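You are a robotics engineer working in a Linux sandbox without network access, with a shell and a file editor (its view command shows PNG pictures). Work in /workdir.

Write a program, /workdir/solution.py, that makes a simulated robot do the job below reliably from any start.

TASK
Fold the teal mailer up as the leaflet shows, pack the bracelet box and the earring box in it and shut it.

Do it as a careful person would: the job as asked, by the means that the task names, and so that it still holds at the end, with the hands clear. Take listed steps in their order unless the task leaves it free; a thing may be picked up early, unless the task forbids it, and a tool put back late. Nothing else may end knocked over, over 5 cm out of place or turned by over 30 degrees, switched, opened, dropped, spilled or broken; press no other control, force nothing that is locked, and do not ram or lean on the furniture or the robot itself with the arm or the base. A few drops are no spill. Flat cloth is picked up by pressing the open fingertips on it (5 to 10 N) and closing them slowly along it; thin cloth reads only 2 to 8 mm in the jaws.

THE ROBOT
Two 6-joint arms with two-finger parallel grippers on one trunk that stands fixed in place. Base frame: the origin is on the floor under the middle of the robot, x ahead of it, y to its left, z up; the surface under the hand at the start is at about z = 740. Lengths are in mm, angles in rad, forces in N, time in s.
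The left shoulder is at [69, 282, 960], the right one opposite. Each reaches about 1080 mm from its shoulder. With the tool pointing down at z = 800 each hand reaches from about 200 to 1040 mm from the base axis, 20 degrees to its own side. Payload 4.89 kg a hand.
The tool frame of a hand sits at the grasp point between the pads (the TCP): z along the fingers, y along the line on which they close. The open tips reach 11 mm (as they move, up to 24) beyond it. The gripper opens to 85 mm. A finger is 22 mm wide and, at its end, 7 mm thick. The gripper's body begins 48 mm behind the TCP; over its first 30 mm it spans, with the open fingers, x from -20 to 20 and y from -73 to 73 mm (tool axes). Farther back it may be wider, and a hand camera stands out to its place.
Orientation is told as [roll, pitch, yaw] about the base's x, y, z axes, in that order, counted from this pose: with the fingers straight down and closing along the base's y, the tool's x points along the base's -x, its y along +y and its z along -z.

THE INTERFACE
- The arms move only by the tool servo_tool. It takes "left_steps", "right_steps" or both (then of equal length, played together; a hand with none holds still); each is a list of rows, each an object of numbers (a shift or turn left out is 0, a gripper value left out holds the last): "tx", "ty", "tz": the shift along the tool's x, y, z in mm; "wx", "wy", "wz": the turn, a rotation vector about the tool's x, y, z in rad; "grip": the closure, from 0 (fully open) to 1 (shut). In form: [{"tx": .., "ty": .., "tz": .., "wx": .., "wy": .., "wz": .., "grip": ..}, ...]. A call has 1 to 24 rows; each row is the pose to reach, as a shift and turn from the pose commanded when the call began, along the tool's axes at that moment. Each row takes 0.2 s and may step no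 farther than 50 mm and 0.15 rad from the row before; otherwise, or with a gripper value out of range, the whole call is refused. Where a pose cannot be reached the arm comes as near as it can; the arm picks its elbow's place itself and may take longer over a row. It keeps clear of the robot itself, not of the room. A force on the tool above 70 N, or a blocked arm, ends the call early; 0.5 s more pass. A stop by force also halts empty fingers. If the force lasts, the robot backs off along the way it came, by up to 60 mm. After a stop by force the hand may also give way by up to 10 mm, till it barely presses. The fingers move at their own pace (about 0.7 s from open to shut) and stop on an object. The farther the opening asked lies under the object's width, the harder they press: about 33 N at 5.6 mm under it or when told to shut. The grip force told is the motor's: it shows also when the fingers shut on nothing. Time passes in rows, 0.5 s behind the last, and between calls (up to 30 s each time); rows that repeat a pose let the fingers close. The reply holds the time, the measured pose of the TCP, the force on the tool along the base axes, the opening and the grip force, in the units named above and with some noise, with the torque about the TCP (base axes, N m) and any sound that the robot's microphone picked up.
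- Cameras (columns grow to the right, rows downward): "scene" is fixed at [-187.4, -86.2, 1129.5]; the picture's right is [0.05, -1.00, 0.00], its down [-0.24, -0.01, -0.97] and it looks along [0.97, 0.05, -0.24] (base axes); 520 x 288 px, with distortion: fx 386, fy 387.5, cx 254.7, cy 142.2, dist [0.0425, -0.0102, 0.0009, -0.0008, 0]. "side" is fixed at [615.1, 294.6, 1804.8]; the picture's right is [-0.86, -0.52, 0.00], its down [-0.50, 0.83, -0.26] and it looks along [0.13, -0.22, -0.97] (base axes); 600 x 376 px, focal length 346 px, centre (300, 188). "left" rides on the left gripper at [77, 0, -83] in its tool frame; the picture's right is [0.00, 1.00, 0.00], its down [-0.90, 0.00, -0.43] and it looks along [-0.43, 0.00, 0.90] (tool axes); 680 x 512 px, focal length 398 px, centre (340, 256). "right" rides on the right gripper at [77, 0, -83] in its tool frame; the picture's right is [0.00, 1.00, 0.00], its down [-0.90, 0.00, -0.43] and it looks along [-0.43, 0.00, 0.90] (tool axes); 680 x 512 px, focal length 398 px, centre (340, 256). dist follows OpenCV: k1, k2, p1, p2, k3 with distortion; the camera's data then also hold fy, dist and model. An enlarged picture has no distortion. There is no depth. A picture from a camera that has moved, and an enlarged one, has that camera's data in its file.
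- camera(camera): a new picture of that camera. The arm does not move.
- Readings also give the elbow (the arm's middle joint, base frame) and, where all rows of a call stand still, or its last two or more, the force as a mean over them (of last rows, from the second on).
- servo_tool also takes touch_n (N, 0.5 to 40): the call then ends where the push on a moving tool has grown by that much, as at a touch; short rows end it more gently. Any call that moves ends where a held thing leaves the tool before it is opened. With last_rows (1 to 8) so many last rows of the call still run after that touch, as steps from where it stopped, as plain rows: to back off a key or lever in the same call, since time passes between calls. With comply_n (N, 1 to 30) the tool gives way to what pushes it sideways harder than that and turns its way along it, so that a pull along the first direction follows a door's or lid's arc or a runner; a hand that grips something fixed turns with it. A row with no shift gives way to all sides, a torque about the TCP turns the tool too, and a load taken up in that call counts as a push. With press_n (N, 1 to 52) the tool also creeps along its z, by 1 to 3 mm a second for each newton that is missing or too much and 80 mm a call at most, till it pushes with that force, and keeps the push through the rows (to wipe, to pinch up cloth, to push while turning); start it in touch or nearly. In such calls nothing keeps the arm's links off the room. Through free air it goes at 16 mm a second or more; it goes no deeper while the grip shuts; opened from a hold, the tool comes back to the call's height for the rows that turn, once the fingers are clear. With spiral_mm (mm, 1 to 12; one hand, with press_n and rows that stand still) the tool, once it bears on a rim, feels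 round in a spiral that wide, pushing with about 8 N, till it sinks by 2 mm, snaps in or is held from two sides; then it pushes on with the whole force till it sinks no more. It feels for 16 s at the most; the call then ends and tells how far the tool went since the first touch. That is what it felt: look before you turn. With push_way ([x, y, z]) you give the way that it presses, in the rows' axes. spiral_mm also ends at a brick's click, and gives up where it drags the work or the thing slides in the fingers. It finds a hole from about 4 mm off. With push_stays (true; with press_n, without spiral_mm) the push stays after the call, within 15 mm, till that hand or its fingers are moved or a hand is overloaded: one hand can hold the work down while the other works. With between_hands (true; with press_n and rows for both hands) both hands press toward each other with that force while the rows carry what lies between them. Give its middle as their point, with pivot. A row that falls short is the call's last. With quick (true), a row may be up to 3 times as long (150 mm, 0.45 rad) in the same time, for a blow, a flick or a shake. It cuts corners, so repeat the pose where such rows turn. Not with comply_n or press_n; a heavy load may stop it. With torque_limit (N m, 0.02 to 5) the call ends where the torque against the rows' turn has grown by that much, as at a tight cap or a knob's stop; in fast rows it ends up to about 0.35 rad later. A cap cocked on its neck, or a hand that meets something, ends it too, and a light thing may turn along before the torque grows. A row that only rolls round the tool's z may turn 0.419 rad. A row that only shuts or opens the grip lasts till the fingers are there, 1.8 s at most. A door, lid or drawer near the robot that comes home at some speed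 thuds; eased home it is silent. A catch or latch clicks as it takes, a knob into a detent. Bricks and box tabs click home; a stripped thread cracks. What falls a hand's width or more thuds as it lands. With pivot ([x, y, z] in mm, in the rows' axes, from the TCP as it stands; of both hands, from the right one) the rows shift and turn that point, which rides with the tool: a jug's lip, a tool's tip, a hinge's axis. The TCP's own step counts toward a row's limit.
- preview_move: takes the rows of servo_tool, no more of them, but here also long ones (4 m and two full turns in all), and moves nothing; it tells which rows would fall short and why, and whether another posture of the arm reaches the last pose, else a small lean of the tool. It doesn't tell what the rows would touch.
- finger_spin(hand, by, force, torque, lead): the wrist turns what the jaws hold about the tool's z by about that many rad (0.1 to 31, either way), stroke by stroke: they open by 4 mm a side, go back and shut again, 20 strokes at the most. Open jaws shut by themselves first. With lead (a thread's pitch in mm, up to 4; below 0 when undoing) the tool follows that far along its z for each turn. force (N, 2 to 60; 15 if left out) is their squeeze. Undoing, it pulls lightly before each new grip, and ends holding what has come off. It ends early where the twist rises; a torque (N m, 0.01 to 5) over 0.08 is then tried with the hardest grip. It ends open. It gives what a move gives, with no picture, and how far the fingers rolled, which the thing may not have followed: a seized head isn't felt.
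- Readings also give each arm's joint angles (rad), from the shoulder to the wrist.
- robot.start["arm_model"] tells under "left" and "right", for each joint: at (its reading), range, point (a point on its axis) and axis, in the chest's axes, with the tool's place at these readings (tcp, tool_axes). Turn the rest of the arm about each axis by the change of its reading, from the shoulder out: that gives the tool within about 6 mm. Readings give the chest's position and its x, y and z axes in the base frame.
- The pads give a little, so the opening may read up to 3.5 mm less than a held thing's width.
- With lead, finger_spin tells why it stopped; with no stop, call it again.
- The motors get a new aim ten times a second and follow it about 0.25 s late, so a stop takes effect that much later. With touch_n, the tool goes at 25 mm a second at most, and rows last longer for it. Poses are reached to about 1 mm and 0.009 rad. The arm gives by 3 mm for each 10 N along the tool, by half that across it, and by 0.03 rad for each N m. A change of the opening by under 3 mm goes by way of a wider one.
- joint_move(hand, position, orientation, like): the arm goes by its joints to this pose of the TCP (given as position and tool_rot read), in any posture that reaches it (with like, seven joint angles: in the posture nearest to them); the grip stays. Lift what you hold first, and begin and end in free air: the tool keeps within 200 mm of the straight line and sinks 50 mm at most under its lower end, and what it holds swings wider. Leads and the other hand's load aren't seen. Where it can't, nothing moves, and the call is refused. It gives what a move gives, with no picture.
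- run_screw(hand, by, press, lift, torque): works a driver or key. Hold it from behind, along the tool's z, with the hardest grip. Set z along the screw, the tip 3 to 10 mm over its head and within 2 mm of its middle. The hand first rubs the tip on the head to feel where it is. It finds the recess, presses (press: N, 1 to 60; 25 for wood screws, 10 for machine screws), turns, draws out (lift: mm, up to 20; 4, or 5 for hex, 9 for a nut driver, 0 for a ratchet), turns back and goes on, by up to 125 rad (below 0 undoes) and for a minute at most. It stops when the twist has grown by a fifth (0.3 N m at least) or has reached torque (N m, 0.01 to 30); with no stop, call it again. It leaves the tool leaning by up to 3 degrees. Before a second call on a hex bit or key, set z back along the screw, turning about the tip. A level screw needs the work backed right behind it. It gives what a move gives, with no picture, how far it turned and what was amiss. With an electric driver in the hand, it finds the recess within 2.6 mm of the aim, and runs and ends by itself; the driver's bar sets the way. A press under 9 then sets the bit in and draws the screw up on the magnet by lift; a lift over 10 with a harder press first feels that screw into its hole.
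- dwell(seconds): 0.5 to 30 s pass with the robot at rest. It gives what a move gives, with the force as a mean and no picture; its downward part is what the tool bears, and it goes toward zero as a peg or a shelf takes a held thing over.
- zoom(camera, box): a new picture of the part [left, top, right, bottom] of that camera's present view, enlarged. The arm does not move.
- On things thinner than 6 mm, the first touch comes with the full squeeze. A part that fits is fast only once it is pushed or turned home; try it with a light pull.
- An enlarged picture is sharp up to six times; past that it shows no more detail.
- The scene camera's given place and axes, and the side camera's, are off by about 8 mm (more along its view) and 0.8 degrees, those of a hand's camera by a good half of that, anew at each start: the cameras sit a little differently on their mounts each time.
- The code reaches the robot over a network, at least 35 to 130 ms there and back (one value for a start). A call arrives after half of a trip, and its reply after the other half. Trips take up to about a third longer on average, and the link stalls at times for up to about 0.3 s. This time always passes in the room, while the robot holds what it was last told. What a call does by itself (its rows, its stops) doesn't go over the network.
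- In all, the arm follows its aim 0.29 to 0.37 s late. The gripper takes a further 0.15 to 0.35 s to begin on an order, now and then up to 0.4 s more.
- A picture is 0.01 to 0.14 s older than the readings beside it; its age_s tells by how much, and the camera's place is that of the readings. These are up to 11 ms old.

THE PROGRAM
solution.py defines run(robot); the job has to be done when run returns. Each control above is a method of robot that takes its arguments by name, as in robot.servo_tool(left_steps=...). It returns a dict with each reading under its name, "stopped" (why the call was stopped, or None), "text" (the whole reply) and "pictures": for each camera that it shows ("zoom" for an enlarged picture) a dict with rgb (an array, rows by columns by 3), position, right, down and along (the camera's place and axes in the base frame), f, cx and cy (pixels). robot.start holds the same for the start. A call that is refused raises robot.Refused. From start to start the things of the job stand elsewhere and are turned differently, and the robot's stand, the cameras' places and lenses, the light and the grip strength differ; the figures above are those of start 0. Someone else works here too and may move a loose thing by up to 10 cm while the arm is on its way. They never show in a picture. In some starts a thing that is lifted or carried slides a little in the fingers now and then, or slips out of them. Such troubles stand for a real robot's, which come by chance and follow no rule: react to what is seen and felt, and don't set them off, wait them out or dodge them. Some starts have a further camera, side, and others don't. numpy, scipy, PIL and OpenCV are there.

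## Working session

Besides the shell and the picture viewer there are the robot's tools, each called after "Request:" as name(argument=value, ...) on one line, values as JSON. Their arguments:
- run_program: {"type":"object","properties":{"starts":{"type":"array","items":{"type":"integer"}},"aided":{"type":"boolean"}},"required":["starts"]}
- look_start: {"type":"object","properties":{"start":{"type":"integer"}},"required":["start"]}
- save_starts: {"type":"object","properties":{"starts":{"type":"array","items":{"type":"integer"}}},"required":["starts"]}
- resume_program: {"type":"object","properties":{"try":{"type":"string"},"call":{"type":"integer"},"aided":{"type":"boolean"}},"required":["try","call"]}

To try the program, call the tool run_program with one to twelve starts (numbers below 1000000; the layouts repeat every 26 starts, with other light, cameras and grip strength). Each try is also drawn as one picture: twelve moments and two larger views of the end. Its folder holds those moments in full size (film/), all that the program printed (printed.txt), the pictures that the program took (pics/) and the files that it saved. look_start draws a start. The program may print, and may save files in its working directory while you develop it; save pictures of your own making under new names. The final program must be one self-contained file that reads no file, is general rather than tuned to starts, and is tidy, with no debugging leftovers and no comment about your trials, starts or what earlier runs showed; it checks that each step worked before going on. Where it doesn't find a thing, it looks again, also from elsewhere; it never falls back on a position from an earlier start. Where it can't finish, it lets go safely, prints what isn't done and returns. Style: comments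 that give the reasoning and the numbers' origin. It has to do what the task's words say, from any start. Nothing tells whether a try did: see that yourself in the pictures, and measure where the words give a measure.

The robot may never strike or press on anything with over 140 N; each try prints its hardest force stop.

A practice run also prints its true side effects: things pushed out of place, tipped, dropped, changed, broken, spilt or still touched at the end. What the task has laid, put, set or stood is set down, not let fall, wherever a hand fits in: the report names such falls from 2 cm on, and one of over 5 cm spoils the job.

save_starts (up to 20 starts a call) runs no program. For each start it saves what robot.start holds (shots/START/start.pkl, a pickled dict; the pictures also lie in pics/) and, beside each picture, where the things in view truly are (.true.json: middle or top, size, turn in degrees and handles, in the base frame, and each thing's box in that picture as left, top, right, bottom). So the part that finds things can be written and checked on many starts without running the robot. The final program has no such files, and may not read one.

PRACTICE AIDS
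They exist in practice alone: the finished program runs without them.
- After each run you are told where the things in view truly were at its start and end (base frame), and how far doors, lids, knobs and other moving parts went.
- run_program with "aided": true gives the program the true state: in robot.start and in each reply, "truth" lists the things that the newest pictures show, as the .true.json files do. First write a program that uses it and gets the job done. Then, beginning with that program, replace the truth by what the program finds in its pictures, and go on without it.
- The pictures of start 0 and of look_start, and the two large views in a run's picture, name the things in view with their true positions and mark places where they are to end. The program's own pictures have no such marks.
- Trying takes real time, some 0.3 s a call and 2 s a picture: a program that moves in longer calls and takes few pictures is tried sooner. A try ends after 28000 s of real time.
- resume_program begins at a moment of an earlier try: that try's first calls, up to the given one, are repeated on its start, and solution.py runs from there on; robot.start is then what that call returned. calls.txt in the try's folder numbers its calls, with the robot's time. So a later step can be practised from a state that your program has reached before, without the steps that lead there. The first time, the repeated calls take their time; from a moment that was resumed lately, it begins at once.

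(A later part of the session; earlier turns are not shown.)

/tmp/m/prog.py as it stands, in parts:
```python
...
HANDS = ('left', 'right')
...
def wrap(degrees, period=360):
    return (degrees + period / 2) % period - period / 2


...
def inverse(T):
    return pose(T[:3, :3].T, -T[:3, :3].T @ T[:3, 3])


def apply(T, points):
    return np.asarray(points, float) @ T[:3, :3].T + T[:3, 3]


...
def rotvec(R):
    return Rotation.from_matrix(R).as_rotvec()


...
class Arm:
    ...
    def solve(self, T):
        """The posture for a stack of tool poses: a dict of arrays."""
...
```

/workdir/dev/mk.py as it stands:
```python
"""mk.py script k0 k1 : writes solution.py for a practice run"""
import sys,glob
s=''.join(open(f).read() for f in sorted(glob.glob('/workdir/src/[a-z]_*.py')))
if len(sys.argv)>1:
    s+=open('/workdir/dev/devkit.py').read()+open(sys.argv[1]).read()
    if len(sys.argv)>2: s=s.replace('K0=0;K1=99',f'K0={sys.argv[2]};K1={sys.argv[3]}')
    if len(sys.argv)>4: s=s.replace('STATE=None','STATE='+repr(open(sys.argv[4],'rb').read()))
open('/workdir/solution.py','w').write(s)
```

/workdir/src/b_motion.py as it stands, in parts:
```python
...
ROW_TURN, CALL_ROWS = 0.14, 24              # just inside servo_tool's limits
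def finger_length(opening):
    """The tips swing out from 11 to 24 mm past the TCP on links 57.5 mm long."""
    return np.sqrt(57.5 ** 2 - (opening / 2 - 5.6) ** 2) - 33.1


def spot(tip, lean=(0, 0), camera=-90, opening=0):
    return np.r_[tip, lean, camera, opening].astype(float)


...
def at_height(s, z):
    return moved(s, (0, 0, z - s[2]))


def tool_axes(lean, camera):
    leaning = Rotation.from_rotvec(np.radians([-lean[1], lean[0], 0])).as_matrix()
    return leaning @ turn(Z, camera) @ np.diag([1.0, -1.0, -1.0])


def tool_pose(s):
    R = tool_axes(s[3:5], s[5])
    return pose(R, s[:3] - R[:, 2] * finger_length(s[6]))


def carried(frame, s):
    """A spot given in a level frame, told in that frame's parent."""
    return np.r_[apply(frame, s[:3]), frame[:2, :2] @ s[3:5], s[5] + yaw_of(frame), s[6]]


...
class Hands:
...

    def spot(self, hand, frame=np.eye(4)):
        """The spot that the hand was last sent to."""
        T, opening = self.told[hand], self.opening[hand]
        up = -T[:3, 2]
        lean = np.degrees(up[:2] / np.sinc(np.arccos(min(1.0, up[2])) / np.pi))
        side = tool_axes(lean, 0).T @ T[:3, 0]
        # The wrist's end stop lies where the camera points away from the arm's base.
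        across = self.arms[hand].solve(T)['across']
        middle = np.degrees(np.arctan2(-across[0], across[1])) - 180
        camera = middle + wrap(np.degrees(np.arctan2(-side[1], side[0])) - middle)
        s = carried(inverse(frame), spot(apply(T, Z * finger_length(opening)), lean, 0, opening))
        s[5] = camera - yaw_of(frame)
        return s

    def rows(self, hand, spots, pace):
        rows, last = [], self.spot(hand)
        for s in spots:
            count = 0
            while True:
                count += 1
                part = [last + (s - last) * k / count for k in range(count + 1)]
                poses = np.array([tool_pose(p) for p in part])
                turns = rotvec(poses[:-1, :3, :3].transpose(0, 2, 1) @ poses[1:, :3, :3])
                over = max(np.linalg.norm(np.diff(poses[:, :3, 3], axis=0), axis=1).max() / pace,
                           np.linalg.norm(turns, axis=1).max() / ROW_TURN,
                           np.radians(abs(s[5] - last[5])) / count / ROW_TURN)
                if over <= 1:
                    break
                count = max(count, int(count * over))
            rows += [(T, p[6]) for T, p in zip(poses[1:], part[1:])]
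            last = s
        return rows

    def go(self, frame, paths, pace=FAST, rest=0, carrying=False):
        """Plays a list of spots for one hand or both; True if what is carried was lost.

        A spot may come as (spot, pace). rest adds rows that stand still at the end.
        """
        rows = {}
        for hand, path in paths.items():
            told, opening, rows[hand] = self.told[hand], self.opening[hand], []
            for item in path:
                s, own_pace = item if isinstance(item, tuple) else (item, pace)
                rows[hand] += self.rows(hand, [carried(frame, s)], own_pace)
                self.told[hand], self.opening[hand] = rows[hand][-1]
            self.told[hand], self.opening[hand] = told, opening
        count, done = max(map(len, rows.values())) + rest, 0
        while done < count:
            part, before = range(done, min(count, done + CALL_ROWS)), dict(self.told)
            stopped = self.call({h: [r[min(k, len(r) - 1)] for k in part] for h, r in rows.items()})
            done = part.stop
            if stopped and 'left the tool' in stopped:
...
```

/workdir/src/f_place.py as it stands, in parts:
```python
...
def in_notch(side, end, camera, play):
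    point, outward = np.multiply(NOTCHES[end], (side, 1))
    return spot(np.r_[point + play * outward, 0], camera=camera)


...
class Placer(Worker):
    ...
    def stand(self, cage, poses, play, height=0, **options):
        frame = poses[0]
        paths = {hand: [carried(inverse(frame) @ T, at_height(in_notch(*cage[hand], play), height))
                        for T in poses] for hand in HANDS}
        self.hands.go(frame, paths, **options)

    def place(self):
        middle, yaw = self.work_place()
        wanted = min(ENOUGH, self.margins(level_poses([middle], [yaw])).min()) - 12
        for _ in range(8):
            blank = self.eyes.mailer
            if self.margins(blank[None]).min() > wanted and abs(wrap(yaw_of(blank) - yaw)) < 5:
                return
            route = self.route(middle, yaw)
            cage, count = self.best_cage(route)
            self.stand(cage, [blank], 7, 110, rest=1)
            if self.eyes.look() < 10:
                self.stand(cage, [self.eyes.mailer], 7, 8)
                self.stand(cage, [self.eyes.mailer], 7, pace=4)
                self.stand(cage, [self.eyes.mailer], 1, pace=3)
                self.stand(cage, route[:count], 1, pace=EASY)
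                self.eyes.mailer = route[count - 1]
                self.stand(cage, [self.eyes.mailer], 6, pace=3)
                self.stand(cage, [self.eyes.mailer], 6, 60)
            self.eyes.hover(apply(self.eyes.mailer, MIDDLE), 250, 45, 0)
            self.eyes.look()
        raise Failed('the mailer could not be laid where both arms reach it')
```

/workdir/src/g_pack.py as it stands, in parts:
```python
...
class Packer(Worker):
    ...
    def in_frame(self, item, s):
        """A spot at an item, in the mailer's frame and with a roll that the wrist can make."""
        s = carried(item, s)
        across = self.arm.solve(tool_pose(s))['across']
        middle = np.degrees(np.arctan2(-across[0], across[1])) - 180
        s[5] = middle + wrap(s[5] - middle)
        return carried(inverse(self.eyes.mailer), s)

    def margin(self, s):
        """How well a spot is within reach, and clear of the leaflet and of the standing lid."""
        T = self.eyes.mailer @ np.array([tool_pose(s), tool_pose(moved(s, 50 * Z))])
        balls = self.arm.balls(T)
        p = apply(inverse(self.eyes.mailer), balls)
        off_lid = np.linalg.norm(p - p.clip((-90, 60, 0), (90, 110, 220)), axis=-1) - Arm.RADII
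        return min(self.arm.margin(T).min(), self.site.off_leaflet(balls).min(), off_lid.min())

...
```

```bash
cd /workdir && cat dev/mock.py
```

```text
"""Local stand-in for the robot + mailer (development only)."""
import sys,pickle,json,glob,time,copy
sys.path.insert(0,'/workdir/src')
import mujoco
from a_geometry import *
from scipy.spatial import ConvexHull
R0=np.diag([-1.,1.,-1.])
def quat(R): x,y,z,w=Rotation.from_matrix(R).as_quat(); return np.array([w,x,y,z])
def fm(v,s=1e-3): return ' '.join(f'{x*s:.6f}' for x in np.ravel(v))
SH={'front wall':'F','back wall':'B','lid':'lid','tuck flap':'tuck','left front ear':'LFe','right front ear':'RFe','left back ear':'LBe','right back ear':'RBe','left outer wall':'Lo','left wall top':'Lt','left inner wall':'Li','right outer wall':'Ro','right wall top':'Rt','right inner wall':'Ri','left lid wing':'Lw','right lid wing':'Rw'}
LEN={'front wall':190,'back wall':190,'lid':174,'tuck flap':164,'ear':57,'outer wall':123,'wall top':117,'inner wall':117,'lid wing':110}
def clen(n): return [v for k,v in LEN.items() if n.endswith(k)][0]
def ext(w): return 11+np.sqrt(57.5**2-(w/2-5.6)**2)-44.1
K=5000.;C=130.
def layout(s):
    T={}
    for f in glob.glob(f'/workdir/shots/{s%26}/pics/*.true.json'):
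        for t in json.load(open(f))['things']: T[t['name']]=t
    d=pickle.load(open(f'/workdir/shots/{s%26}/start.pkl','rb'))
    L=dict(start=d)
    for k,n in(('mailer','teal mailer'),('bracelet','bracelet box'),('earring','earring box')): L[k]=(*T[n]['centre'][:2],T[n]['yaw'])
    b,e=np.array(L['bracelet'][:2]),np.array(L['earring'][:2])
    L['tray']=(*(b+(e-b)*.364),L['earring'][2])
    try: L.update(json.load(open('/workdir/dev/layouts.json'))[str(s%26)])
    except Exception: L.update(edge=(0,0,0),leaflet=(3000,0,0),cloth=(3000,0,0))
    return L
def build(L,mu):
    A=[];rgb='0.2 0.6 0.55 1'
    def body(n):
        par,pt,ax,o=PANELS[n];i=n.replace(' ','_')
        V=np.r_[o-[0,0,1.45],o+[0,0,1.45]]
        A.append(f'<mesh name="{i}" vertex="{fm(V)}"/>')
        s=f'<body name="{i}"'+(f' pos="{fm([*L["mailer"][:2],740])}" euler="0 0 {L["mailer"][2]}"><freejoint/>' if par is None else f'><joint name="{i}" pos="{fm(pt)}" axis="{fm(ax,1)}" range="-178 178" stiffness="1" damping="{clen(n)*2e-5}" armature="{clen(n)*2e-7}"/>')
        sh=f'type="mesh" mesh="{i}"' if n.endswith(('ear','wing','inner wall','flap')) else f'type="box" pos="{fm((V.max(0)+V.min(0))/2)}" size="{fm((V.max(0)-V.min(0))/2)}"'
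        for k,p,z in(('inner wall',(np.sign(pt[0])*215,0,1.5),(13.1,50,1.4)),('flap',(0,285,1.5),(55,15.1,1.4))):
            if n.endswith(k): s+=f'<geom name="{i}+" type="box" pos="{fm(p)}" size="{fm(z)}" density="1" rgba="{rgb}" friction="{mu}" contype="0" conaffinity="6"/>'
        s+=f'<geom name="{i}" {sh} density="170" rgba="{rgb}" friction="{mu}" contype="1" conaffinity="7"/>'
        return s+''.join(body(k) for k,v in PANELS.items() if v[0]==n)+'</body>'
    B=body('floor')
    for h,ct in(('left',2),('right',4)):
        g=f'contype="{ct}" conaffinity="0" rgba=".12 .12 .12 1" friction=".56" mass="0.01"'
        B+=f'<body name="{h}" gravcomp="1"><inertial pos="0 0 0" mass="1" diaginertia=".01 .01 .01"/>'
        for a in 'xyz': B+=f'<joint name="{h}{a}" type="slide" axis="{fm(np.eye(3)["xyz".index(a)],1)}" stiffness="{K}" damping="{C}"/>'
        B+=f'<joint name="{h}r" type="ball" stiffness="30" damping="1.1"/>'
        B+=f'<geom name="{h}_palm" type="box" size=".02 .0375 .015" pos="0 0 -.077" {g}/><geom name="{h}_body" type="cylinder" size=".0385 .1" pos="0 0 -.186" {g}/>'
        B+=f'<geom name="{h}_cam" type="box" size=".021 .021 .012" pos=".082 0 -.0955" euler="0 -25.5 0" {g}/><geom name="{h}_mount" type="box" size=".025 .015 .004" pos=".06 0 -.115" {g}/>'
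        for s in(1,-1):
            V=[(x,s*y,z) for x in(-13,13) for y,z in((3,-37.5),(10,-37.5),(30.5,-49),(28,-56),(3,-50))]
            A.append(f'<mesh name="{h}f{s}" vertex="{fm(V)}"/>')
            B+=f'<geom name="{h}_link{s}" type="box" size=".0195 .005 .031" pos="0 .01 0" euler="5 0 0" {g}/><geom name="{h}_coup{s}" type="box" size=".011 .006 .029" pos="0 .01 0" euler="5 0 0" {g}/>'
            B+=f'<body name="{h}p{s}" gravcomp="1"><joint name="{h}y{s}" type="slide" axis="0 {s} 0" stiffness="12000" damping="100" armature=".3"/><joint name="{h}z{s}" type="slide" axis="0 0 1" stiffness="20000" damping="150" armature=".3"/><geom name="{h}_pad{s}" type="box" size=".011 .00375 .01875" pos="0 {s*.00375} -.01875" {g}/><geom name="{h}_fol{s}" type="mesh" mesh="{h}f{s}" {g}/></body>'
        B+='</body>'
    for n,sz,m,c in(('bracelet',(55,21,9.5),.06,'.9 .87 .75 1'),('earring',(25,25,9.5),.03,'.5 .08 .15 1')):
        B+=f'<body name="{n}" pos="{fm([*L[n][:2],753.6])}" euler="0 0 {L[n][2]}"><freejoint/><geom name="{n}" type="box" size="{fm(sz)}" mass="{m}" rgba="{c}" friction=".4" contype="1" conaffinity="7"/></body>'
    g='rgba=".35 .2 .13 1" friction=".4" contype="1" conaffinity="7"'
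    B+=f'<body pos="{fm([*L["tray"][:2],740])}" euler="0 0 {L["tray"][2]}"><geom name="tray" type="box" size=".0625 .1075 .002" pos="0 0 .002" {g}/>'+''.join(f'<geom name="tray{k}{s}" type="box" size="{sz}" pos="{fm(np.array(p)*[s,s,1])}" {g}/>' for s in(1,-1) for k,(sz,p) in enumerate(((".003 .1075 .004",(59.5,0,4)),(".0625 .003 .004",(0,104.5,4)))))+'</body>'
    B+=f'<body pos="{fm([*L["leaflet"][:2],740])}" euler="0 0 {L["leaflet"][2]}"><geom name="leaflet" type="box" size=".21 .002 .15" pos="0 -.022 .131" euler="-30 0 0" rgba=".95 .93 .88 1" contype="1" conaffinity="7"/></body>'
    B+=f'<geom name="cloth" type="box" size=".125 .125 .001" pos="{fm([*L["cloth"][:2],741])}" euler="0 0 {L["cloth"][2]}" rgba=".5 .35 .6 1" contype="1" conaffinity="7"/>'
    B+=f'<body pos="{fm([*L["edge"][:2],740])}" euler="0 0 {L["edge"][2]}"><geom name="desk" type="box" size=".8 1.3 .02" pos=".8 0 -.02" rgba=".85 .68 .45 1" friction=".42" priority="1" contype="1" conaffinity="7"/></body>'
    return f'<mujoco><option timestep="0.00166667" integrator="implicitfast" cone="elliptic" impratio="50"><flag midphase="disable" multiccd="enable"/></option><default><geom solref="0.005 1" solimp=".99 .9995 .0005"/></default><asset>{"".join(A)}</asset><worldbody>{B}</worldbody><tendon>'+''.join(f'<fixed range="0 1" solreflimit=".005 1" solimplimit=".99 .999 .001"><joint joint="{h}y1" coef="1"/><joint joint="{h}y-1" coef="1"/></fixed>' for h in HANDS)+'</tendon></mujoco>'
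def capsules(arm,T):
    s=arm.solve(T);n=s['across']*np.sign(arm.aside);W=s['wrist'];P=W-100*s['link'];z=T[:3,2]
    return [('upper',arm.base+138*n,s['elbow']+138*n,58),('fore',s['elbow']+7*n,P-127*n,45),('w1',P-160*n,P,42),('w2',P-25*s['link'],W,42),('w3',W-25*z,W+110*z,41),
            ('cam',apply(T,(82,0,-96)),apply(T,(50,0,-115)),27),('grip',apply(T,(0,38,-66)),apply(T,(0,-38,-66)),24),('fing',apply(T,(0,0,-60)),apply(T,(0,0,12)),13)]
def segdist(a,b,c,d):
    t=np.linspace(0,1,14)[:,None];p=a+(b-a)*t;u=d-c
    k=np.clip((p-c)@u/(u@u),0,1)[:,None];return np.linalg.norm(p-c-k*u,axis=1).min()
def raster(tris,cols,cam,W,H):
    Rm=np.array([cam['right'],cam['down'],cam['along']]);P=(tris-cam['position'])@Rm.T
    N=np.cross(P[:,1]-P[:,0],P[:,2]-P[:,0]);N/=np.linalg.norm(N,axis=1,keepdims=True)+1e-12;D=(N*P[:,0]).sum(1)
    img=np.zeros((H,W,3),'f4');img[:]=(.45,.33,.22);zb=np.zeros((H,W),'f4')
    light=Rm@unit((-.3,.4,1));xs=((np.arange(W)+.5-cam['cx'])/cam['f']).astype('f4');ys=((np.arange(H)+.5-cam['cy'])/cam['f']).astype('f4')
    for p,n,d,c in zip(P,N,D,cols):
        if d>=-1e-6 or p[:,2].max()<20: continue
        if p[:,2].min()<20:
            q=[]
            for i in range(3):
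                a,b=p[i],p[(i+1)%3]
                if a[2]>=20:q.append(a)
                if (a[2]<20)!=(b[2]<20): q.append(a+(b-a)*(20-a[2])/(b[2]-a[2]))
            p=np.array(q)
        uv=p[:,:2]/p[:,2:];px=uv*cam['f']+(cam['cx'],cam['cy'])
        x0,y0=np.maximum(np.floor(px.min(0)),0).astype(int);x1,y1=np.minimum(np.ceil(px.max(0)),(W,H)).astype(int)
        if x1<=x0 or y1<=y0: continue
        x=xs[None,x0:x1];y=ys[y0:y1,None];iz=(n[0]*x+n[1]*y+n[2])/d;m=iz>zb[y0:y1,x0:x1]
        for i in range(len(uv)):
            a,b=uv[i],uv[(i+1)%len(uv)];m&=(b[0]-a[0])*(y-a[1])-(b[1]-a[1])*(x-a[0])<=1e-9
        zb[y0:y1,x0:x1][m]=iz[m];img[y0:y1,x0:x1][m]=c*(.65+.35*(n@light))
    return (img*255).clip(0,255).astype('u1'),zb
def hull_tris(V):
    h=ConvexHull(V);t=V[h.simplices];f=(np.cross(t[:,1]-t[:,0],t[:,2]-t[:,0])*h.equations[:,:3]).sum(1)<0;t[f]=t[f][:,::-1];return t
CYL=hull_tris(np.array([(cos(a),sin(a),z) for a in range(0,360,36) for z in(-1,1)],float))
BOX=hull_tris(np.array([(x,y,z) for x in(-1,1) for y in(-1,1) for z in(-1,1)],float))
class Refused(Exception): pass
class Robot:
    Refused=Refused
    def __init__(s,start=11,seed=0,mu=.35,noise=1.,camerr=1.,**over):
        s.L=layout(start);s.L.update(over);s.rng=np.random.default_rng(seed);s.noise=noise
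        s.m=m=mujoco.MjModel.from_xml_string(build(s.L,mu));s.d=d=mujoco.MjData(m)
        st=s.L['start'];s.arms={h:Arm(st['arm_model'][h],np.array(st['chest position'])) for h in HANDS}
        s.cmd={h:pose(R0,st[h+'_position']) for h in HANDS};s.aim=copy.deepcopy(s.cmd);s.fil=copy.deepcopy(s.cmd)
        s.bias={h:s.rng.normal(0,1,(3,4)) for h in HANDS}
        s.w={h:85. for h in HANDS};s.wcmd=dict(s.w);s.stay={};s._n=0
        s.names=[n for n in PANELS if n!='floor'];J=[m.joint(n.replace(' ','_')) for n in s.names]
        s.ji=np.array([j.id for j in J]);s.qi=np.array([j.qposadr[0] for j in J]);s.My=np.array([.24*clen(n)/190 for n in s.names])
        s.p=np.zeros(len(J));s.pf=np.zeros(len(J));s.pm=np.zeros(len(J));s.latched={};s.film=[];s.hits={};s.sounds=[];s.near=(1e9,);s.slack=1e9;s.peak=0
        s.adr={h:m.joint(h+'x').qposadr[0] for h in HANDS};s.vadr={h:m.joint(h+'x').dofadr[0] for h in HANDS}
        s.camerr={h:pose(Rotation.from_rotvec(s.rng.normal(0,.005*camerr,3)).as_matrix(),s.rng.normal(0,1,3)*[2.5,2.5,6]*camerr) for h in HANDS}
        s.lastw={h:None for h in HANDS};s.sag={h:np.zeros(3) for h in HANDS}
        for h in HANDS: s.drive(h);a=s.adr[h];d.qpos[a:a+11]=m.qpos_spring[a:a+11]
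        for i in range(10): s.tick()
        s.start=s.reply();s.start.update({k:st[k] for k in('arm_model','chest position','chest axes')})
        s.start['pictures']={c:s.picture(c) for c in('left','right','scene')}
    def drive(s,h):
        m=s.m;a=s.adr[h];T=s.fil[h];b=s.bias[h]
        m.qpos_spring[a:a+3]=(T[:3,3]+s.sag[h]+s.noise*.7*np.sin(b[:,:3]@T[:3,3]/40+b[:,3]*3))/1e3;q=np.zeros(4);mujoco.mju_mat2Quat(q,T[:3,:3].ravel());m.qpos_spring[a+3:a+7]=q
        w=max(0,s.width(h)) if s.lastw[h] is not None else s.w[h];e=ext(w)
        m.qpos_spring[a+7:a+11]=np.array([s.w[h]/2,e,s.w[h]/2,e])/1e3
        if s.lastw[h] is None or abs(w-s.lastw[h])>.2:
            s.lastw[h]=w;th=np.arcsin((w/2-5.6)/57.5);da=.699-th
            for k in(1,-1):
                for n,p,q in(('link',(13.2,-77.5),(w/2+7.6,e-44.5)),('coup',(30.6+31.5*np.cos(da)+4.1*np.sin(da),-83.5+31.5*np.sin(da)-4.1*np.cos(da)),(w/2+25.5,e-51))):
                    g=m.geom(f'{h}_{n}{k}');p=np.array(p);q=np.array(q);c=(p+q)/2;an=-np.arctan2(k*(q-p)[0],(q-p)[1])
                    g.pos[:]=(0,k*c[0]/1e3,c[1]/1e3);g.quat[:]=(np.cos(an/2),np.sin(an/2),0,0)
    def width(s,h): a=s.adr[h];return (s.d.qpos[a+7]+s.d.qpos[a+9])*1e3
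    def force(s,h): a=s.adr[h];v=s.vadr[h];return K*(s.d.qpos[a:a+3]-s.m.qpos_spring[a:a+3])+C*s.d.qvel[v:v+3]
    def cforce(s,h): i=s.m.body(h).id;return s.d.cfrc_ext[i:i+3,3:].sum(0)
    def body(s,n): b=s.d.body(n);return pose(b.xmat.reshape(3,3),b.xpos*1e3)
    def tick(s):
        m,d=s.m,s.d;dt=.02
        old={h:s.fil[h] for h in HANDS}
        for h in HANDS:
            if np.abs(s.fil[h]-s.aim[h]).max()>1e-5: s.fil[h]=blend(s.fil[h],s.aim[h],.2)
            F=s.cforce(h);s.sag[h]+=.2*(((s.arms[h].give(s.fil[h])-np.eye(3)*1e3/K)@F if F@F>.01 else 0)-s.sag[h])
            w=s.w[h]+np.clip(s.wcmd[h]-s.w[h],-120*dt,120*dt);s.w[h]=np.clip(w,s.width(h)-5.6,s.width(h)+5.6)
        q0=m.qpos_spring.copy()
        for h in HANDS:
            s.drive(h);a=s.adr[h]
            if q0[a+3:a+7]@m.qpos_spring[a+3:a+7]<0: q0[a+3:a+7]*=-1
        q1=m.qpos_spring.copy()
        for k in range(1,5):
            m.qpos_spring[:]=q0+(q1-q0)*k/4
            q=np.degrees(d.qpos[s.qi]);e=q-s.p;th=14+.92*s.pm;ov=np.abs(e)-th
            grow=(np.abs(s.p)>=s.pm-1e-6)&(e*s.p>=0)
            s.p+=np.sign(e)*(np.maximum(ov,0)/np.where(grow,1.92,1)+np.maximum(np.abs(e)-.78*th,0)*.005/2.5/1.72)
            s.pm=np.maximum(s.pm,np.abs(s.p))
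            s.pf=np.clip(s.pf,q-1,q+1);k1=s.My/np.radians(14+.92*s.pm);k2=s.My*.115/np.radians(1)*np.minimum(1,.1+s.pm/20)
            m.jnt_stiffness[s.ji]=k1+k2;m.qpos_spring[s.qi]=np.radians((k1*s.p+k2*s.pf)/(k1+k2))
            for i,v in s.latched.items(): m.jnt_stiffness[s.ji[i]]=5;m.qpos_spring[s.qi[i]]=v
            mujoco.mj_step(m,d,3)
        mujoco.mj_rnePostConstraint(m,d)
        for h,k in SIDE.items():
            i=s.names.index(h+' outer wall')
            if i not in s.latched and q[i:i+3].sum()>250:
                e=apply(inverse(s.body('floor'))@s.body(h+'_inner_wall'),(k*231,0,1.5))
                if k*e[0]>90.3 and e[2]<2.7:
                    s.latched.update({j:d.qpos[s.qi[j]] for j in range(i,i+3)});s.sounds.append('a click')
        for g in d.contact.geom[:d.ncon].tolist(): s.hits[tuple(g)]=1
        if int(d.time*50+.5)%25==0:
            s.film.append((d.time,s._n,d.geom_xpos.copy(),d.geom_xmat.copy(),{h:s.body(h) for h in HANDS},s.body('floor')))
            cs=[capsules(s.arms[h],s.body(h)) for h in HANDS]
            s.near=min(s.near,min((segdist(a[1],a[2],b[1],b[2])-a[3]-b[3],a[0],b[0]) for a in cs[0][1:] for b in cs[1][1:]))
    def angles(s): return dict(zip(s.names,np.degrees(s.d.qpos[s.qi])))
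    def truth(s):
        o=[]
        for n,b,c in(('teal mailer','floor',1.5),('bracelet box','bracelet',0),('earring box','earring',0)):
            T=s.body(b);o.append(dict(name=n,centre=np.round(apply(T,(0,0,c)),1).tolist(),yaw=round(yaw_of(T),1),tilt=round(np.degrees(np.arccos(min(1,T[2,2]))))))
        return o+[dict(name='teal mailer '+n,now=v) for n,v in s.angles().items()]
    def reply(s,stopped=None,text=''):
        r=dict(time=s.d.time,stopped=stopped,text=text+''.join('\nheard: '+x for x in s.sounds),truth=s.truth());s.sounds=[]
        for h in HANDS:
            T=s.body(h);F=s.cforce(h)
            r.update({h+'_position':T[:3,3].round(1).tolist(),h+'_tool_rot':Rotation.from_matrix(T[:3,:3]@R0).as_euler('xyz').round(3).tolist(),h+'_ft_force':(F+s.rng.normal(0,.4,3)).round(1).tolist(),h+'_mean force':(F+s.rng.normal(0,.1,3)).round(1).tolist(),h+'_grip_width':round(max(0.3,s.width(h)),1),h+'_gripper_force':(s.width(h)-s.w[h])*6})
        nm=lambda i:s.m.geom(i).name
        hits=set()
        for a,b in s.hits:
            a,b=sorted((nm(a),nm(b)),key=lambda n:not any(k in n for k in('_pad','_fol','_link','_coup','_cam','_mount','_body','_palm')))
            if any(k in a for k in('_fol','_link','_coup','_cam','_mount','_body','_palm')): hits.add(a.rstrip('-1')+'>'+SH.get(b.replace('_',' '),b))
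            elif any(k in a+b for k in('leaflet','cloth','tray')) and not any(k in a+b for k in('bracelet','earring')): hits.add(a+'>'+b)
        r['mock']=' '.join(sorted(hits))+(f' NEAR {s.near[0]:.0f} {s.near[1]}/{s.near[2]}' if s.near[0]<25 else '')+(f' SLACK {s.slack:.0f}' if s.slack<15 else '')
        s.hits={};s.near=(1e9,);s.slack=1e9
        return r
    def creep(s,h,way,n):
        return way*np.clip((n+s.cforce(h)@way)*1.6,-40,40)*.02
    def idle(s,t):
        for i in range(int(t*50)):
            s.stays();s.tick()
    def stays(s):
        for h,(way,n,p0) in s.stay.items():
            T=shifted(s.cmd[h],s.creep(h,way,n))
            if np.linalg.norm(T[:3,3]-p0)<15: s.cmd[h]=s.aim[h]=T
    def dwell(s,seconds): s._n+=1;s.idle(seconds);return s.reply()
    def servo_tool(s,left_steps=None,right_steps=None,touch_n=None,press_n=None,push_way=(0,0,1),push_stays=False,quick=False):
        rows={h:r for h,r in(('left',left_steps),('right',right_steps)) if r};n=len(next(iter(rows.values())))
        P={};text='';stopped=None
        for h,rs in rows.items():
            if len(rs)!=n or n>24: raise Refused('rows')
            P[h]=[s.cmd[h]]+[s.cmd[h]@pose(Rotation.from_rotvec([r.get(k,0) for k in('wx','wy','wz')]).as_matrix(),[r.get(k,0) for k in('tx','ty','tz')]) for r in rs]
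            for A,B in zip(P[h],P[h][1:]):
                D=inverse(A)@B;w=rotvec(D[:3,:3]);k=3 if quick else 1
                if np.linalg.norm(D[:3,3])>50*k or np.linalg.norm(w)>max(.15*k,.419 if np.abs(w[:2]).max()+np.abs(D[:3,3]).max()<1e-6 else 0): raise Refused('row too long')
            q=s.arms[h].solve(np.array(P[h]));roll=np.degrees(np.unwrap(np.radians(q['roll'])));s.slack=min(s.slack,q['slack'].min())
            bad=(q['slack']<.5)|(np.abs(roll)>175)|(q['span']<130)|(q['upright']<.12)
            if bad.any():
                i=max(1,np.argmax(bad));text+=f'row {i} ({h} hand) is out of reach, short by 9 mm: slack {q["slack"][i]:.0f} roll {roll[i]:.0f} up {q["upright"][i]:.2f}\n';P[h][i:]=[P[h][i-1]]*(n+1-i)
            s.stay.pop(h,None)
        s._n+=1;s.idle(.1)
        off={h:np.zeros(3) for h in rows};F0={h:s.cforce(h).copy() for h in HANDS};way={h:s.cmd[h][:3,:3]@unit(push_way) for h in rows}
        for i in range(n+1):
            dur=.5 if i==n else .2;j=min(i+1,n)
            for h in rows:
                if touch_n and i<n: dur=max(dur,np.linalg.norm(P[h][j][:3,3]-P[h][i][:3,3])/25)
                if i<n and 'grip' in rows[h][i]:
                    g=rows[h][i]['grip'];w=85*(1-g) if g<1 else -5.6
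                    if not 0<=g<=1: raise Refused('grip')
                    if w!=s.wcmd[h] and np.allclose(P[h][i],P[h][j]): dur=max(dur,abs(w-s.w[h])/120+.2)
                    s.wcmd[h]=w
            N=int(round(dur*50))
            for k in range(1,N+1):
                for h in rows:
                    if press_n: off[h]+=s.creep(h,way[h],press_n)
                    s.aim[h]=shifted(blend(P[h][i],P[h][j],k/N),off[h])
                s.stays();s.tick()
                for h in HANDS:
                    F=s.cforce(h);s.peak=max(s.peak,np.linalg.norm(F))
                    if np.linalg.norm(F)>70: stopped=f'row {i} ({h} hand): the force on the tool passed its limit'
                    if touch_n and h in rows:
                        v=P[h][j][:3,3]-P[h][j-1][:3,3]
                        if v@v>1e-6 and -(F-F0[h])@unit(v)>touch_n: stopped=f'row {i} ({h} hand): touch'
                if stopped: break
            if stopped: break
        for h in rows: s.cmd[h]=s.aim[h]=s.fil[h] if stopped else s.aim[h]
        if stopped: s.idle(.5)
        elif push_stays:
            for h in rows: s.stay[h]=(way[h],press_n,s.cmd[h][:3,3].copy())
        return s.reply(stopped,text)
    def scene(s,frame=None,arms=True):
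        m=s.m;xp,xm,hs=frame[2:5] if frame else(s.d.geom_xpos,s.d.geom_xmat,{h:s.body(h) for h in HANDS})
        T=[];Cc=[]
        for i in range(m.ngeom):
            g=m.geom(i);t=g.type[0]
            if t==6: V=BOX*g.size
            elif t==5: V=CYL*g.size[[0,0,1]]
            else: k=g.dataid[0];V=m.mesh_vert[m.mesh_vertadr[k]:][m.mesh_face[m.mesh_faceadr[k]:m.mesh_faceadr[k]+m.mesh_facenum[k]]]
            T.append((V@xm[i].reshape(3,3).T+xp[i])*1e3);c=g.rgba[:3].copy()
            if frame and c[0]<.13: c=np.array((.55,.3,.3) if 'left' in g.name else (.3,.3,.6))
            if frame and ('ear' in g.name[5:] or 'wing' in g.name or 'inner' in g.name or 'tuck' in g.name): c=np.array((.4,.8,.6))
            Cc+=[c]*len(V)
        for h in HANDS if arms else ():
            for n,a,b,r in capsules(s.arms[h],hs[h])[:5]:
                z=unit(b-a);x=unit(np.cross(z,(.3,.5,.1)));r-=3;T.append((CYL*(r,r,np.linalg.norm(b-a)/2+r*.6))@np.array([x,np.cross(z,x),z])+(a+b)/2);Cc+=[np.array((.6,.6,.62))]*len(CYL)
        return np.concatenate(T),Cc
    def picture(s,c,box=None):
        if c in HANDS:
            N=s.body(c)@pose(np.array([[0,1,0],[-.9035,0,-.4286],[-.4286,0,.9035]]).T,(77,0,-83));Tt=N@s.camerr[c];k=dict(f=398.,cx=340.,cy=256.);W,H=680,512
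        else:
            p=s.L['start']['pictures'][c];N=Tt=pose(np.c_[p['right'],p['down'],p['along']],p['position']);k={q:p[q] for q in('f','cx','cy')};H,W=p['rgb'].shape[:2]
        if box: z=W/(box[2]-box[0]);k=dict(f=k['f']*z,cx=(k['cx']-box[0])*z,cy=(k['cy']-box[1])*z)
        mk=lambda T:dict(position=T[:3,3],right=T[:3,0],down=T[:3,1],along=T[:3,2],**k)
        img=raster(*s.scene(),mk(Tt),W,H)[0]
        return dict(mk(N),rgb=(cv2.GaussianBlur(img.astype('f4'),(0,0),.7)+s.rng.normal(0,1.5,img.shape)).clip(0,255).astype('u1'),age_s=.05)
    def camera(s,camera): s._n+=1;s.idle(.1);return dict(pictures={camera:s.picture(camera)},text='',stopped=None,truth=s.truth())
    def zoom(s,camera,box): s._n+=1;s.idle(.1);return dict(pictures={'zoom':s.picture(camera,box)},text='',stopped=None,truth=s.truth())
    def strip(s,times,out='/workdir/dev/a.png',views=((250,-520,380),),at=(0,10,60),f=560,cols=4,W=400,H=300,arms=False):
        ims=[]
        for t in times:
            fr=min(s.film,key=lambda x:abs(x[0]-t));M=flat_pose(*fr[5][:2,3],yaw_of(fr[5]),740)
            for v in views:
                p=apply(M,v);z=unit(apply(M,at)-p);x=unit(np.cross(z,Z))
                im,zb=raster(*s.scene(fr,arms),dict(position=p,right=x,down=np.cross(z,x),along=z,f=f,cx=W/2,cy=H/2),W,H)
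                im[np.abs(cv2.Laplacian(zb,-1))>zb*.006]//=2
                im=np.ascontiguousarray(im[...,::-1]);cv2.putText(im,f'{fr[0]:.1f}s #{fr[1]}',(3,14),0,.5,(0,0,255),1);ims.append(im)
        while len(ims)%cols: ims.append(ims[0]*0)
        cv2.imwrite(out,np.vstack([np.hstack(ims[i:i+cols]) for i in range(0,len(ims),cols)]))
if __name__=='__main__':
    t=time.time();r=Robot(11);print(time.time()-t)
    for h in HANDS: print({k:np.round(v,1) for k,v in r.arms[h].solve(r.cmd[h]).items()},r.L['start'][h+'_elbow'],vars(r.arms[h]))
    t=time.time();r.servo_tool(right_steps=[dict(tz=20*k,ty=10*k,grip=k/10) for k in range(1,11)]);r.dwell(3);print(time.time()-t,r.d.time,r.width('right'))
    r.strip([0,1,2,5])
```

```bash
cd /workdir && python - <<'E'
import re
p='src/b_motion.py';s=open(p).read()
a=s.index('    def spot(self, hand, frame');b=s.index('    def rows(self')
s=s[:a]+'''    def spot(self, hand, frame=np.eye(4)):
        """The spot that the hand was last sent to."""
        T, opening = self.told[hand], self.opening[hand]
        up = -T[:3, 2]
        lean = np.degrees(up[:2] / np.sinc(np.arccos(min(1.0, up[2])) / np.pi))
        side = tool_axes(lean, 0).T @ T[:3, 0]
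        camera = np.degrees(np.arctan2(-side[1], side[0]))
        return carried(inverse(frame), spot(apply(T, Z * finger_length(opening)), lean, camera, opening))

    def unwound(self, hand, s):
        """The same spot, with the camera's bearing counted so that no path crosses the wrist's
        end stop. That lies where the camera points away from the arm's base."""
        across = self.arms[hand].solve(tool_pose(s))['across']
        middle = np.degrees(np.arctan2(-across[0], across[1])) - 180
        return np.r_[s[:5], middle + wrap(s[5] - middle), s[6]]

'''+s[b:]
a=s.index('    def rows(self');b=s.index('    def go(self')
s=s[:a]+'''    def rows(self, hand, goal, pace):
        """The fewest (pose, opening) that lead on to a spot."""
        start, goal, count = self.unwound(hand, self.spot(hand)), self.unwound(hand, goal), 1
        while True:
            spots = np.linspace(start, goal, count + 1)
            poses = np.array([tool_pose(s) for s in spots])
            turns = rotvec(poses[:-1, :3, :3].transpose(0, 2, 1) @ poses[1:, :3, :3])
            over = max(np.linalg.norm(np.diff(poses[:, :3, 3], axis=0), axis=1).max() / pace,
                       np.linalg.norm(turns, axis=1).max() / ROW_TURN,
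                       np.radians(abs(goal[5] - start[5])) / count / ROW_TURN)
            if over <= 1:
                return list(zip(poses[1:], spots[1:, 6]))
            count = int(count * over) + 1

'''+s[b:]
s=s.replace('self.rows(hand, [carried(frame, s)], own_pace)','self.rows(hand, carried(frame, s), own_pace)')
open(p,'w').write(s)
p='src/f_place.py';s=open(p).read()
a=s.index('        frame = poses[0]');b=s.index('    def place(self')
s=s[:a]+'''        paths = {hand: [carried(T, at_height(in_notch(*cage[hand], play), height)) for T in poses]
                 for hand in HANDS}
        self.hands.go(np.eye(4), paths, **options)

'''+s[b:]
open(p,'w').write(s)
p='src/g_pack.py';s=open(p).read()
a=s.index('        """A spot at an item, in the mailer');b=s.index('    def margin(self')
s=s[:a]+'''        return carried(inverse(self.eyes.mailer) @ item, s)

'''+s[b:]
open(p,'w').write(s)
E
for S in 25 2; do S=$S python dev/run.py dev/t1.py 0 0 | tail -n +6; done
```

```text
site [ 0.7 -0.7  0. ] 300.0342384131198 [np.float64(0.9624999999999998), np.float64(61300.0), np.float64(23835.006713867188)] [985. 245.] [ 900. -280.]
[11] stand 16.6s L(170.0,-75.7,110.6) R(-138.3,134.6,110.7) | 
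   look 1.00 moved 0.8 err(-0.2,0.2,-0.0) 
[14] stand 18.0s L(169.7,-77.3,8.5) R(-138.0,135.5,8.3) | 
[15] stand 19.2s L(169.5,-77.3,0.3) R(-137.9,135.4,0.1) | 
[16] stand 21.0s L(163.5,-71.3,0.1) R(-122.4,130.5,-0.0) | 
[17] stand 26.4s L(163.9,-71.2,0.1)F(17,-14,5) R(-121.1,128.9,2.9)F(-20,13,-0) | teal(673,2,742,-168,0) 
[18] stand 29.8s L(167.1,-69.6,0.4) R(-119.5,128.9,0.6) | teal(630,-50,742,-138,0) 
[19] stand 31.4s L(172.2,-74.5,0.4) R(-132.8,133.2,0.4) | 
[20] stand 32.4s L(173.2,-73.9,60.7) R(-132.8,132.7,60.7) | 
[21] hover 35.4s L(-40.8,-173.5,250.3) R(226.5,122.3,249.6) | 
   look 1.00 moved 3.9 err(0.4,-0.5,0.0) 
[24] stand 38.8s L(-169.5,75.2,109.8) R(169.6,-76.9,110.2) | 
   look 0.99 moved 0.7 err(-0.1,-0.1,-0.0) 
[27] stand 40.2s L(-169.7,77.5,7.4) R(170.5,-77.1,8.7) | 
[28] stand 41.4s L(-169.8,77.6,-0.0) R(170.5,-77.1,0.6) | 
[29] stand 42.6s L(-164.0,71.8,-0.0) R(164.5,-71.0,0.6) | 
[30] stand 48.0s L(-163.0,69.5,-0.0) R(166.5,-69.5,-0.0)F(-0,-1,2) | teal(605,-76,742,-109,0) 
[31] stand 52.0s L(-163.0,69.5,-0.0) R(166.5,-69.7,0.2) | teal(595,-97,742,-90,0) 
[32] stand 53.2s L(-167.7,74.2,-0.0) R(171.4,-74.7,0.3) | 
[33] stand 54.2s L(-167.9,73.8,59.3) R(171.0,-75.4,60.7) | 
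[34] hover 56.2s L(-196.9,-67.9,250.0) R(201.9,-64.6,249.7) | 
   look 1.00 moved 2.6 err(-0.1,-0.2,0.1) 

14s real, sim 0..56s, peak 33N
site [1. 0. 0.] 300.6954300763023 [np.float64(0.8499999999999999), np.float64(54337.5), np.float64(26648.397827148438)] [495. 645.] [815. 285.]
[11] stand 13.2s L(-170.1,76.2,109.5) R(171.3,-77.0,110.3) | 
   look 0.99 moved 1.0 err(-0.4,-0.1,-0.1) 
[14] stand 14.6s L(-170.3,77.5,7.7) R(169.2,-76.3,7.4) | 
[15] stand 15.8s L(-170.3,77.5,-0.0) R(169.2,-76.3,-0.0) | 
[16] stand 17.0s L(-164.4,71.5,-0.0) R(163.1,-70.5,-0.0)F(1,-0,1) | 
[17] stand 22.4s L(-162.9,69.7,0.8) R(166.0,-69.6,-0.0) | teal(477,305,742,-112,0) 
[18] stand 26.4s L(-163.0,69.7,-0.0)F(-1,1,2) R(163.0,-78.1,0.1) | teal(416,245,742,-96,0) 
[19] stand 27.6s L(-167.5,74.3,-0.0)F(0,-0,2) R(167.7,-83.1,0.2) | 
[20] stand 28.6s L(-168.6,74.8,59.9) R(167.3,-82.7,60.6) | 
[21] hover 30.8s L(-214.3,71.9,249.4) R(210.7,-49.0,249.9) | 
   look 1.00 moved 5.6 err(-0.1,-0.2,-0.0) 

8s real, sim 0..31s, peak 5N
```

```bash
cd /workdir && python dev/mk.py dev/t1.py 0 99
```

```text
(no output)
```

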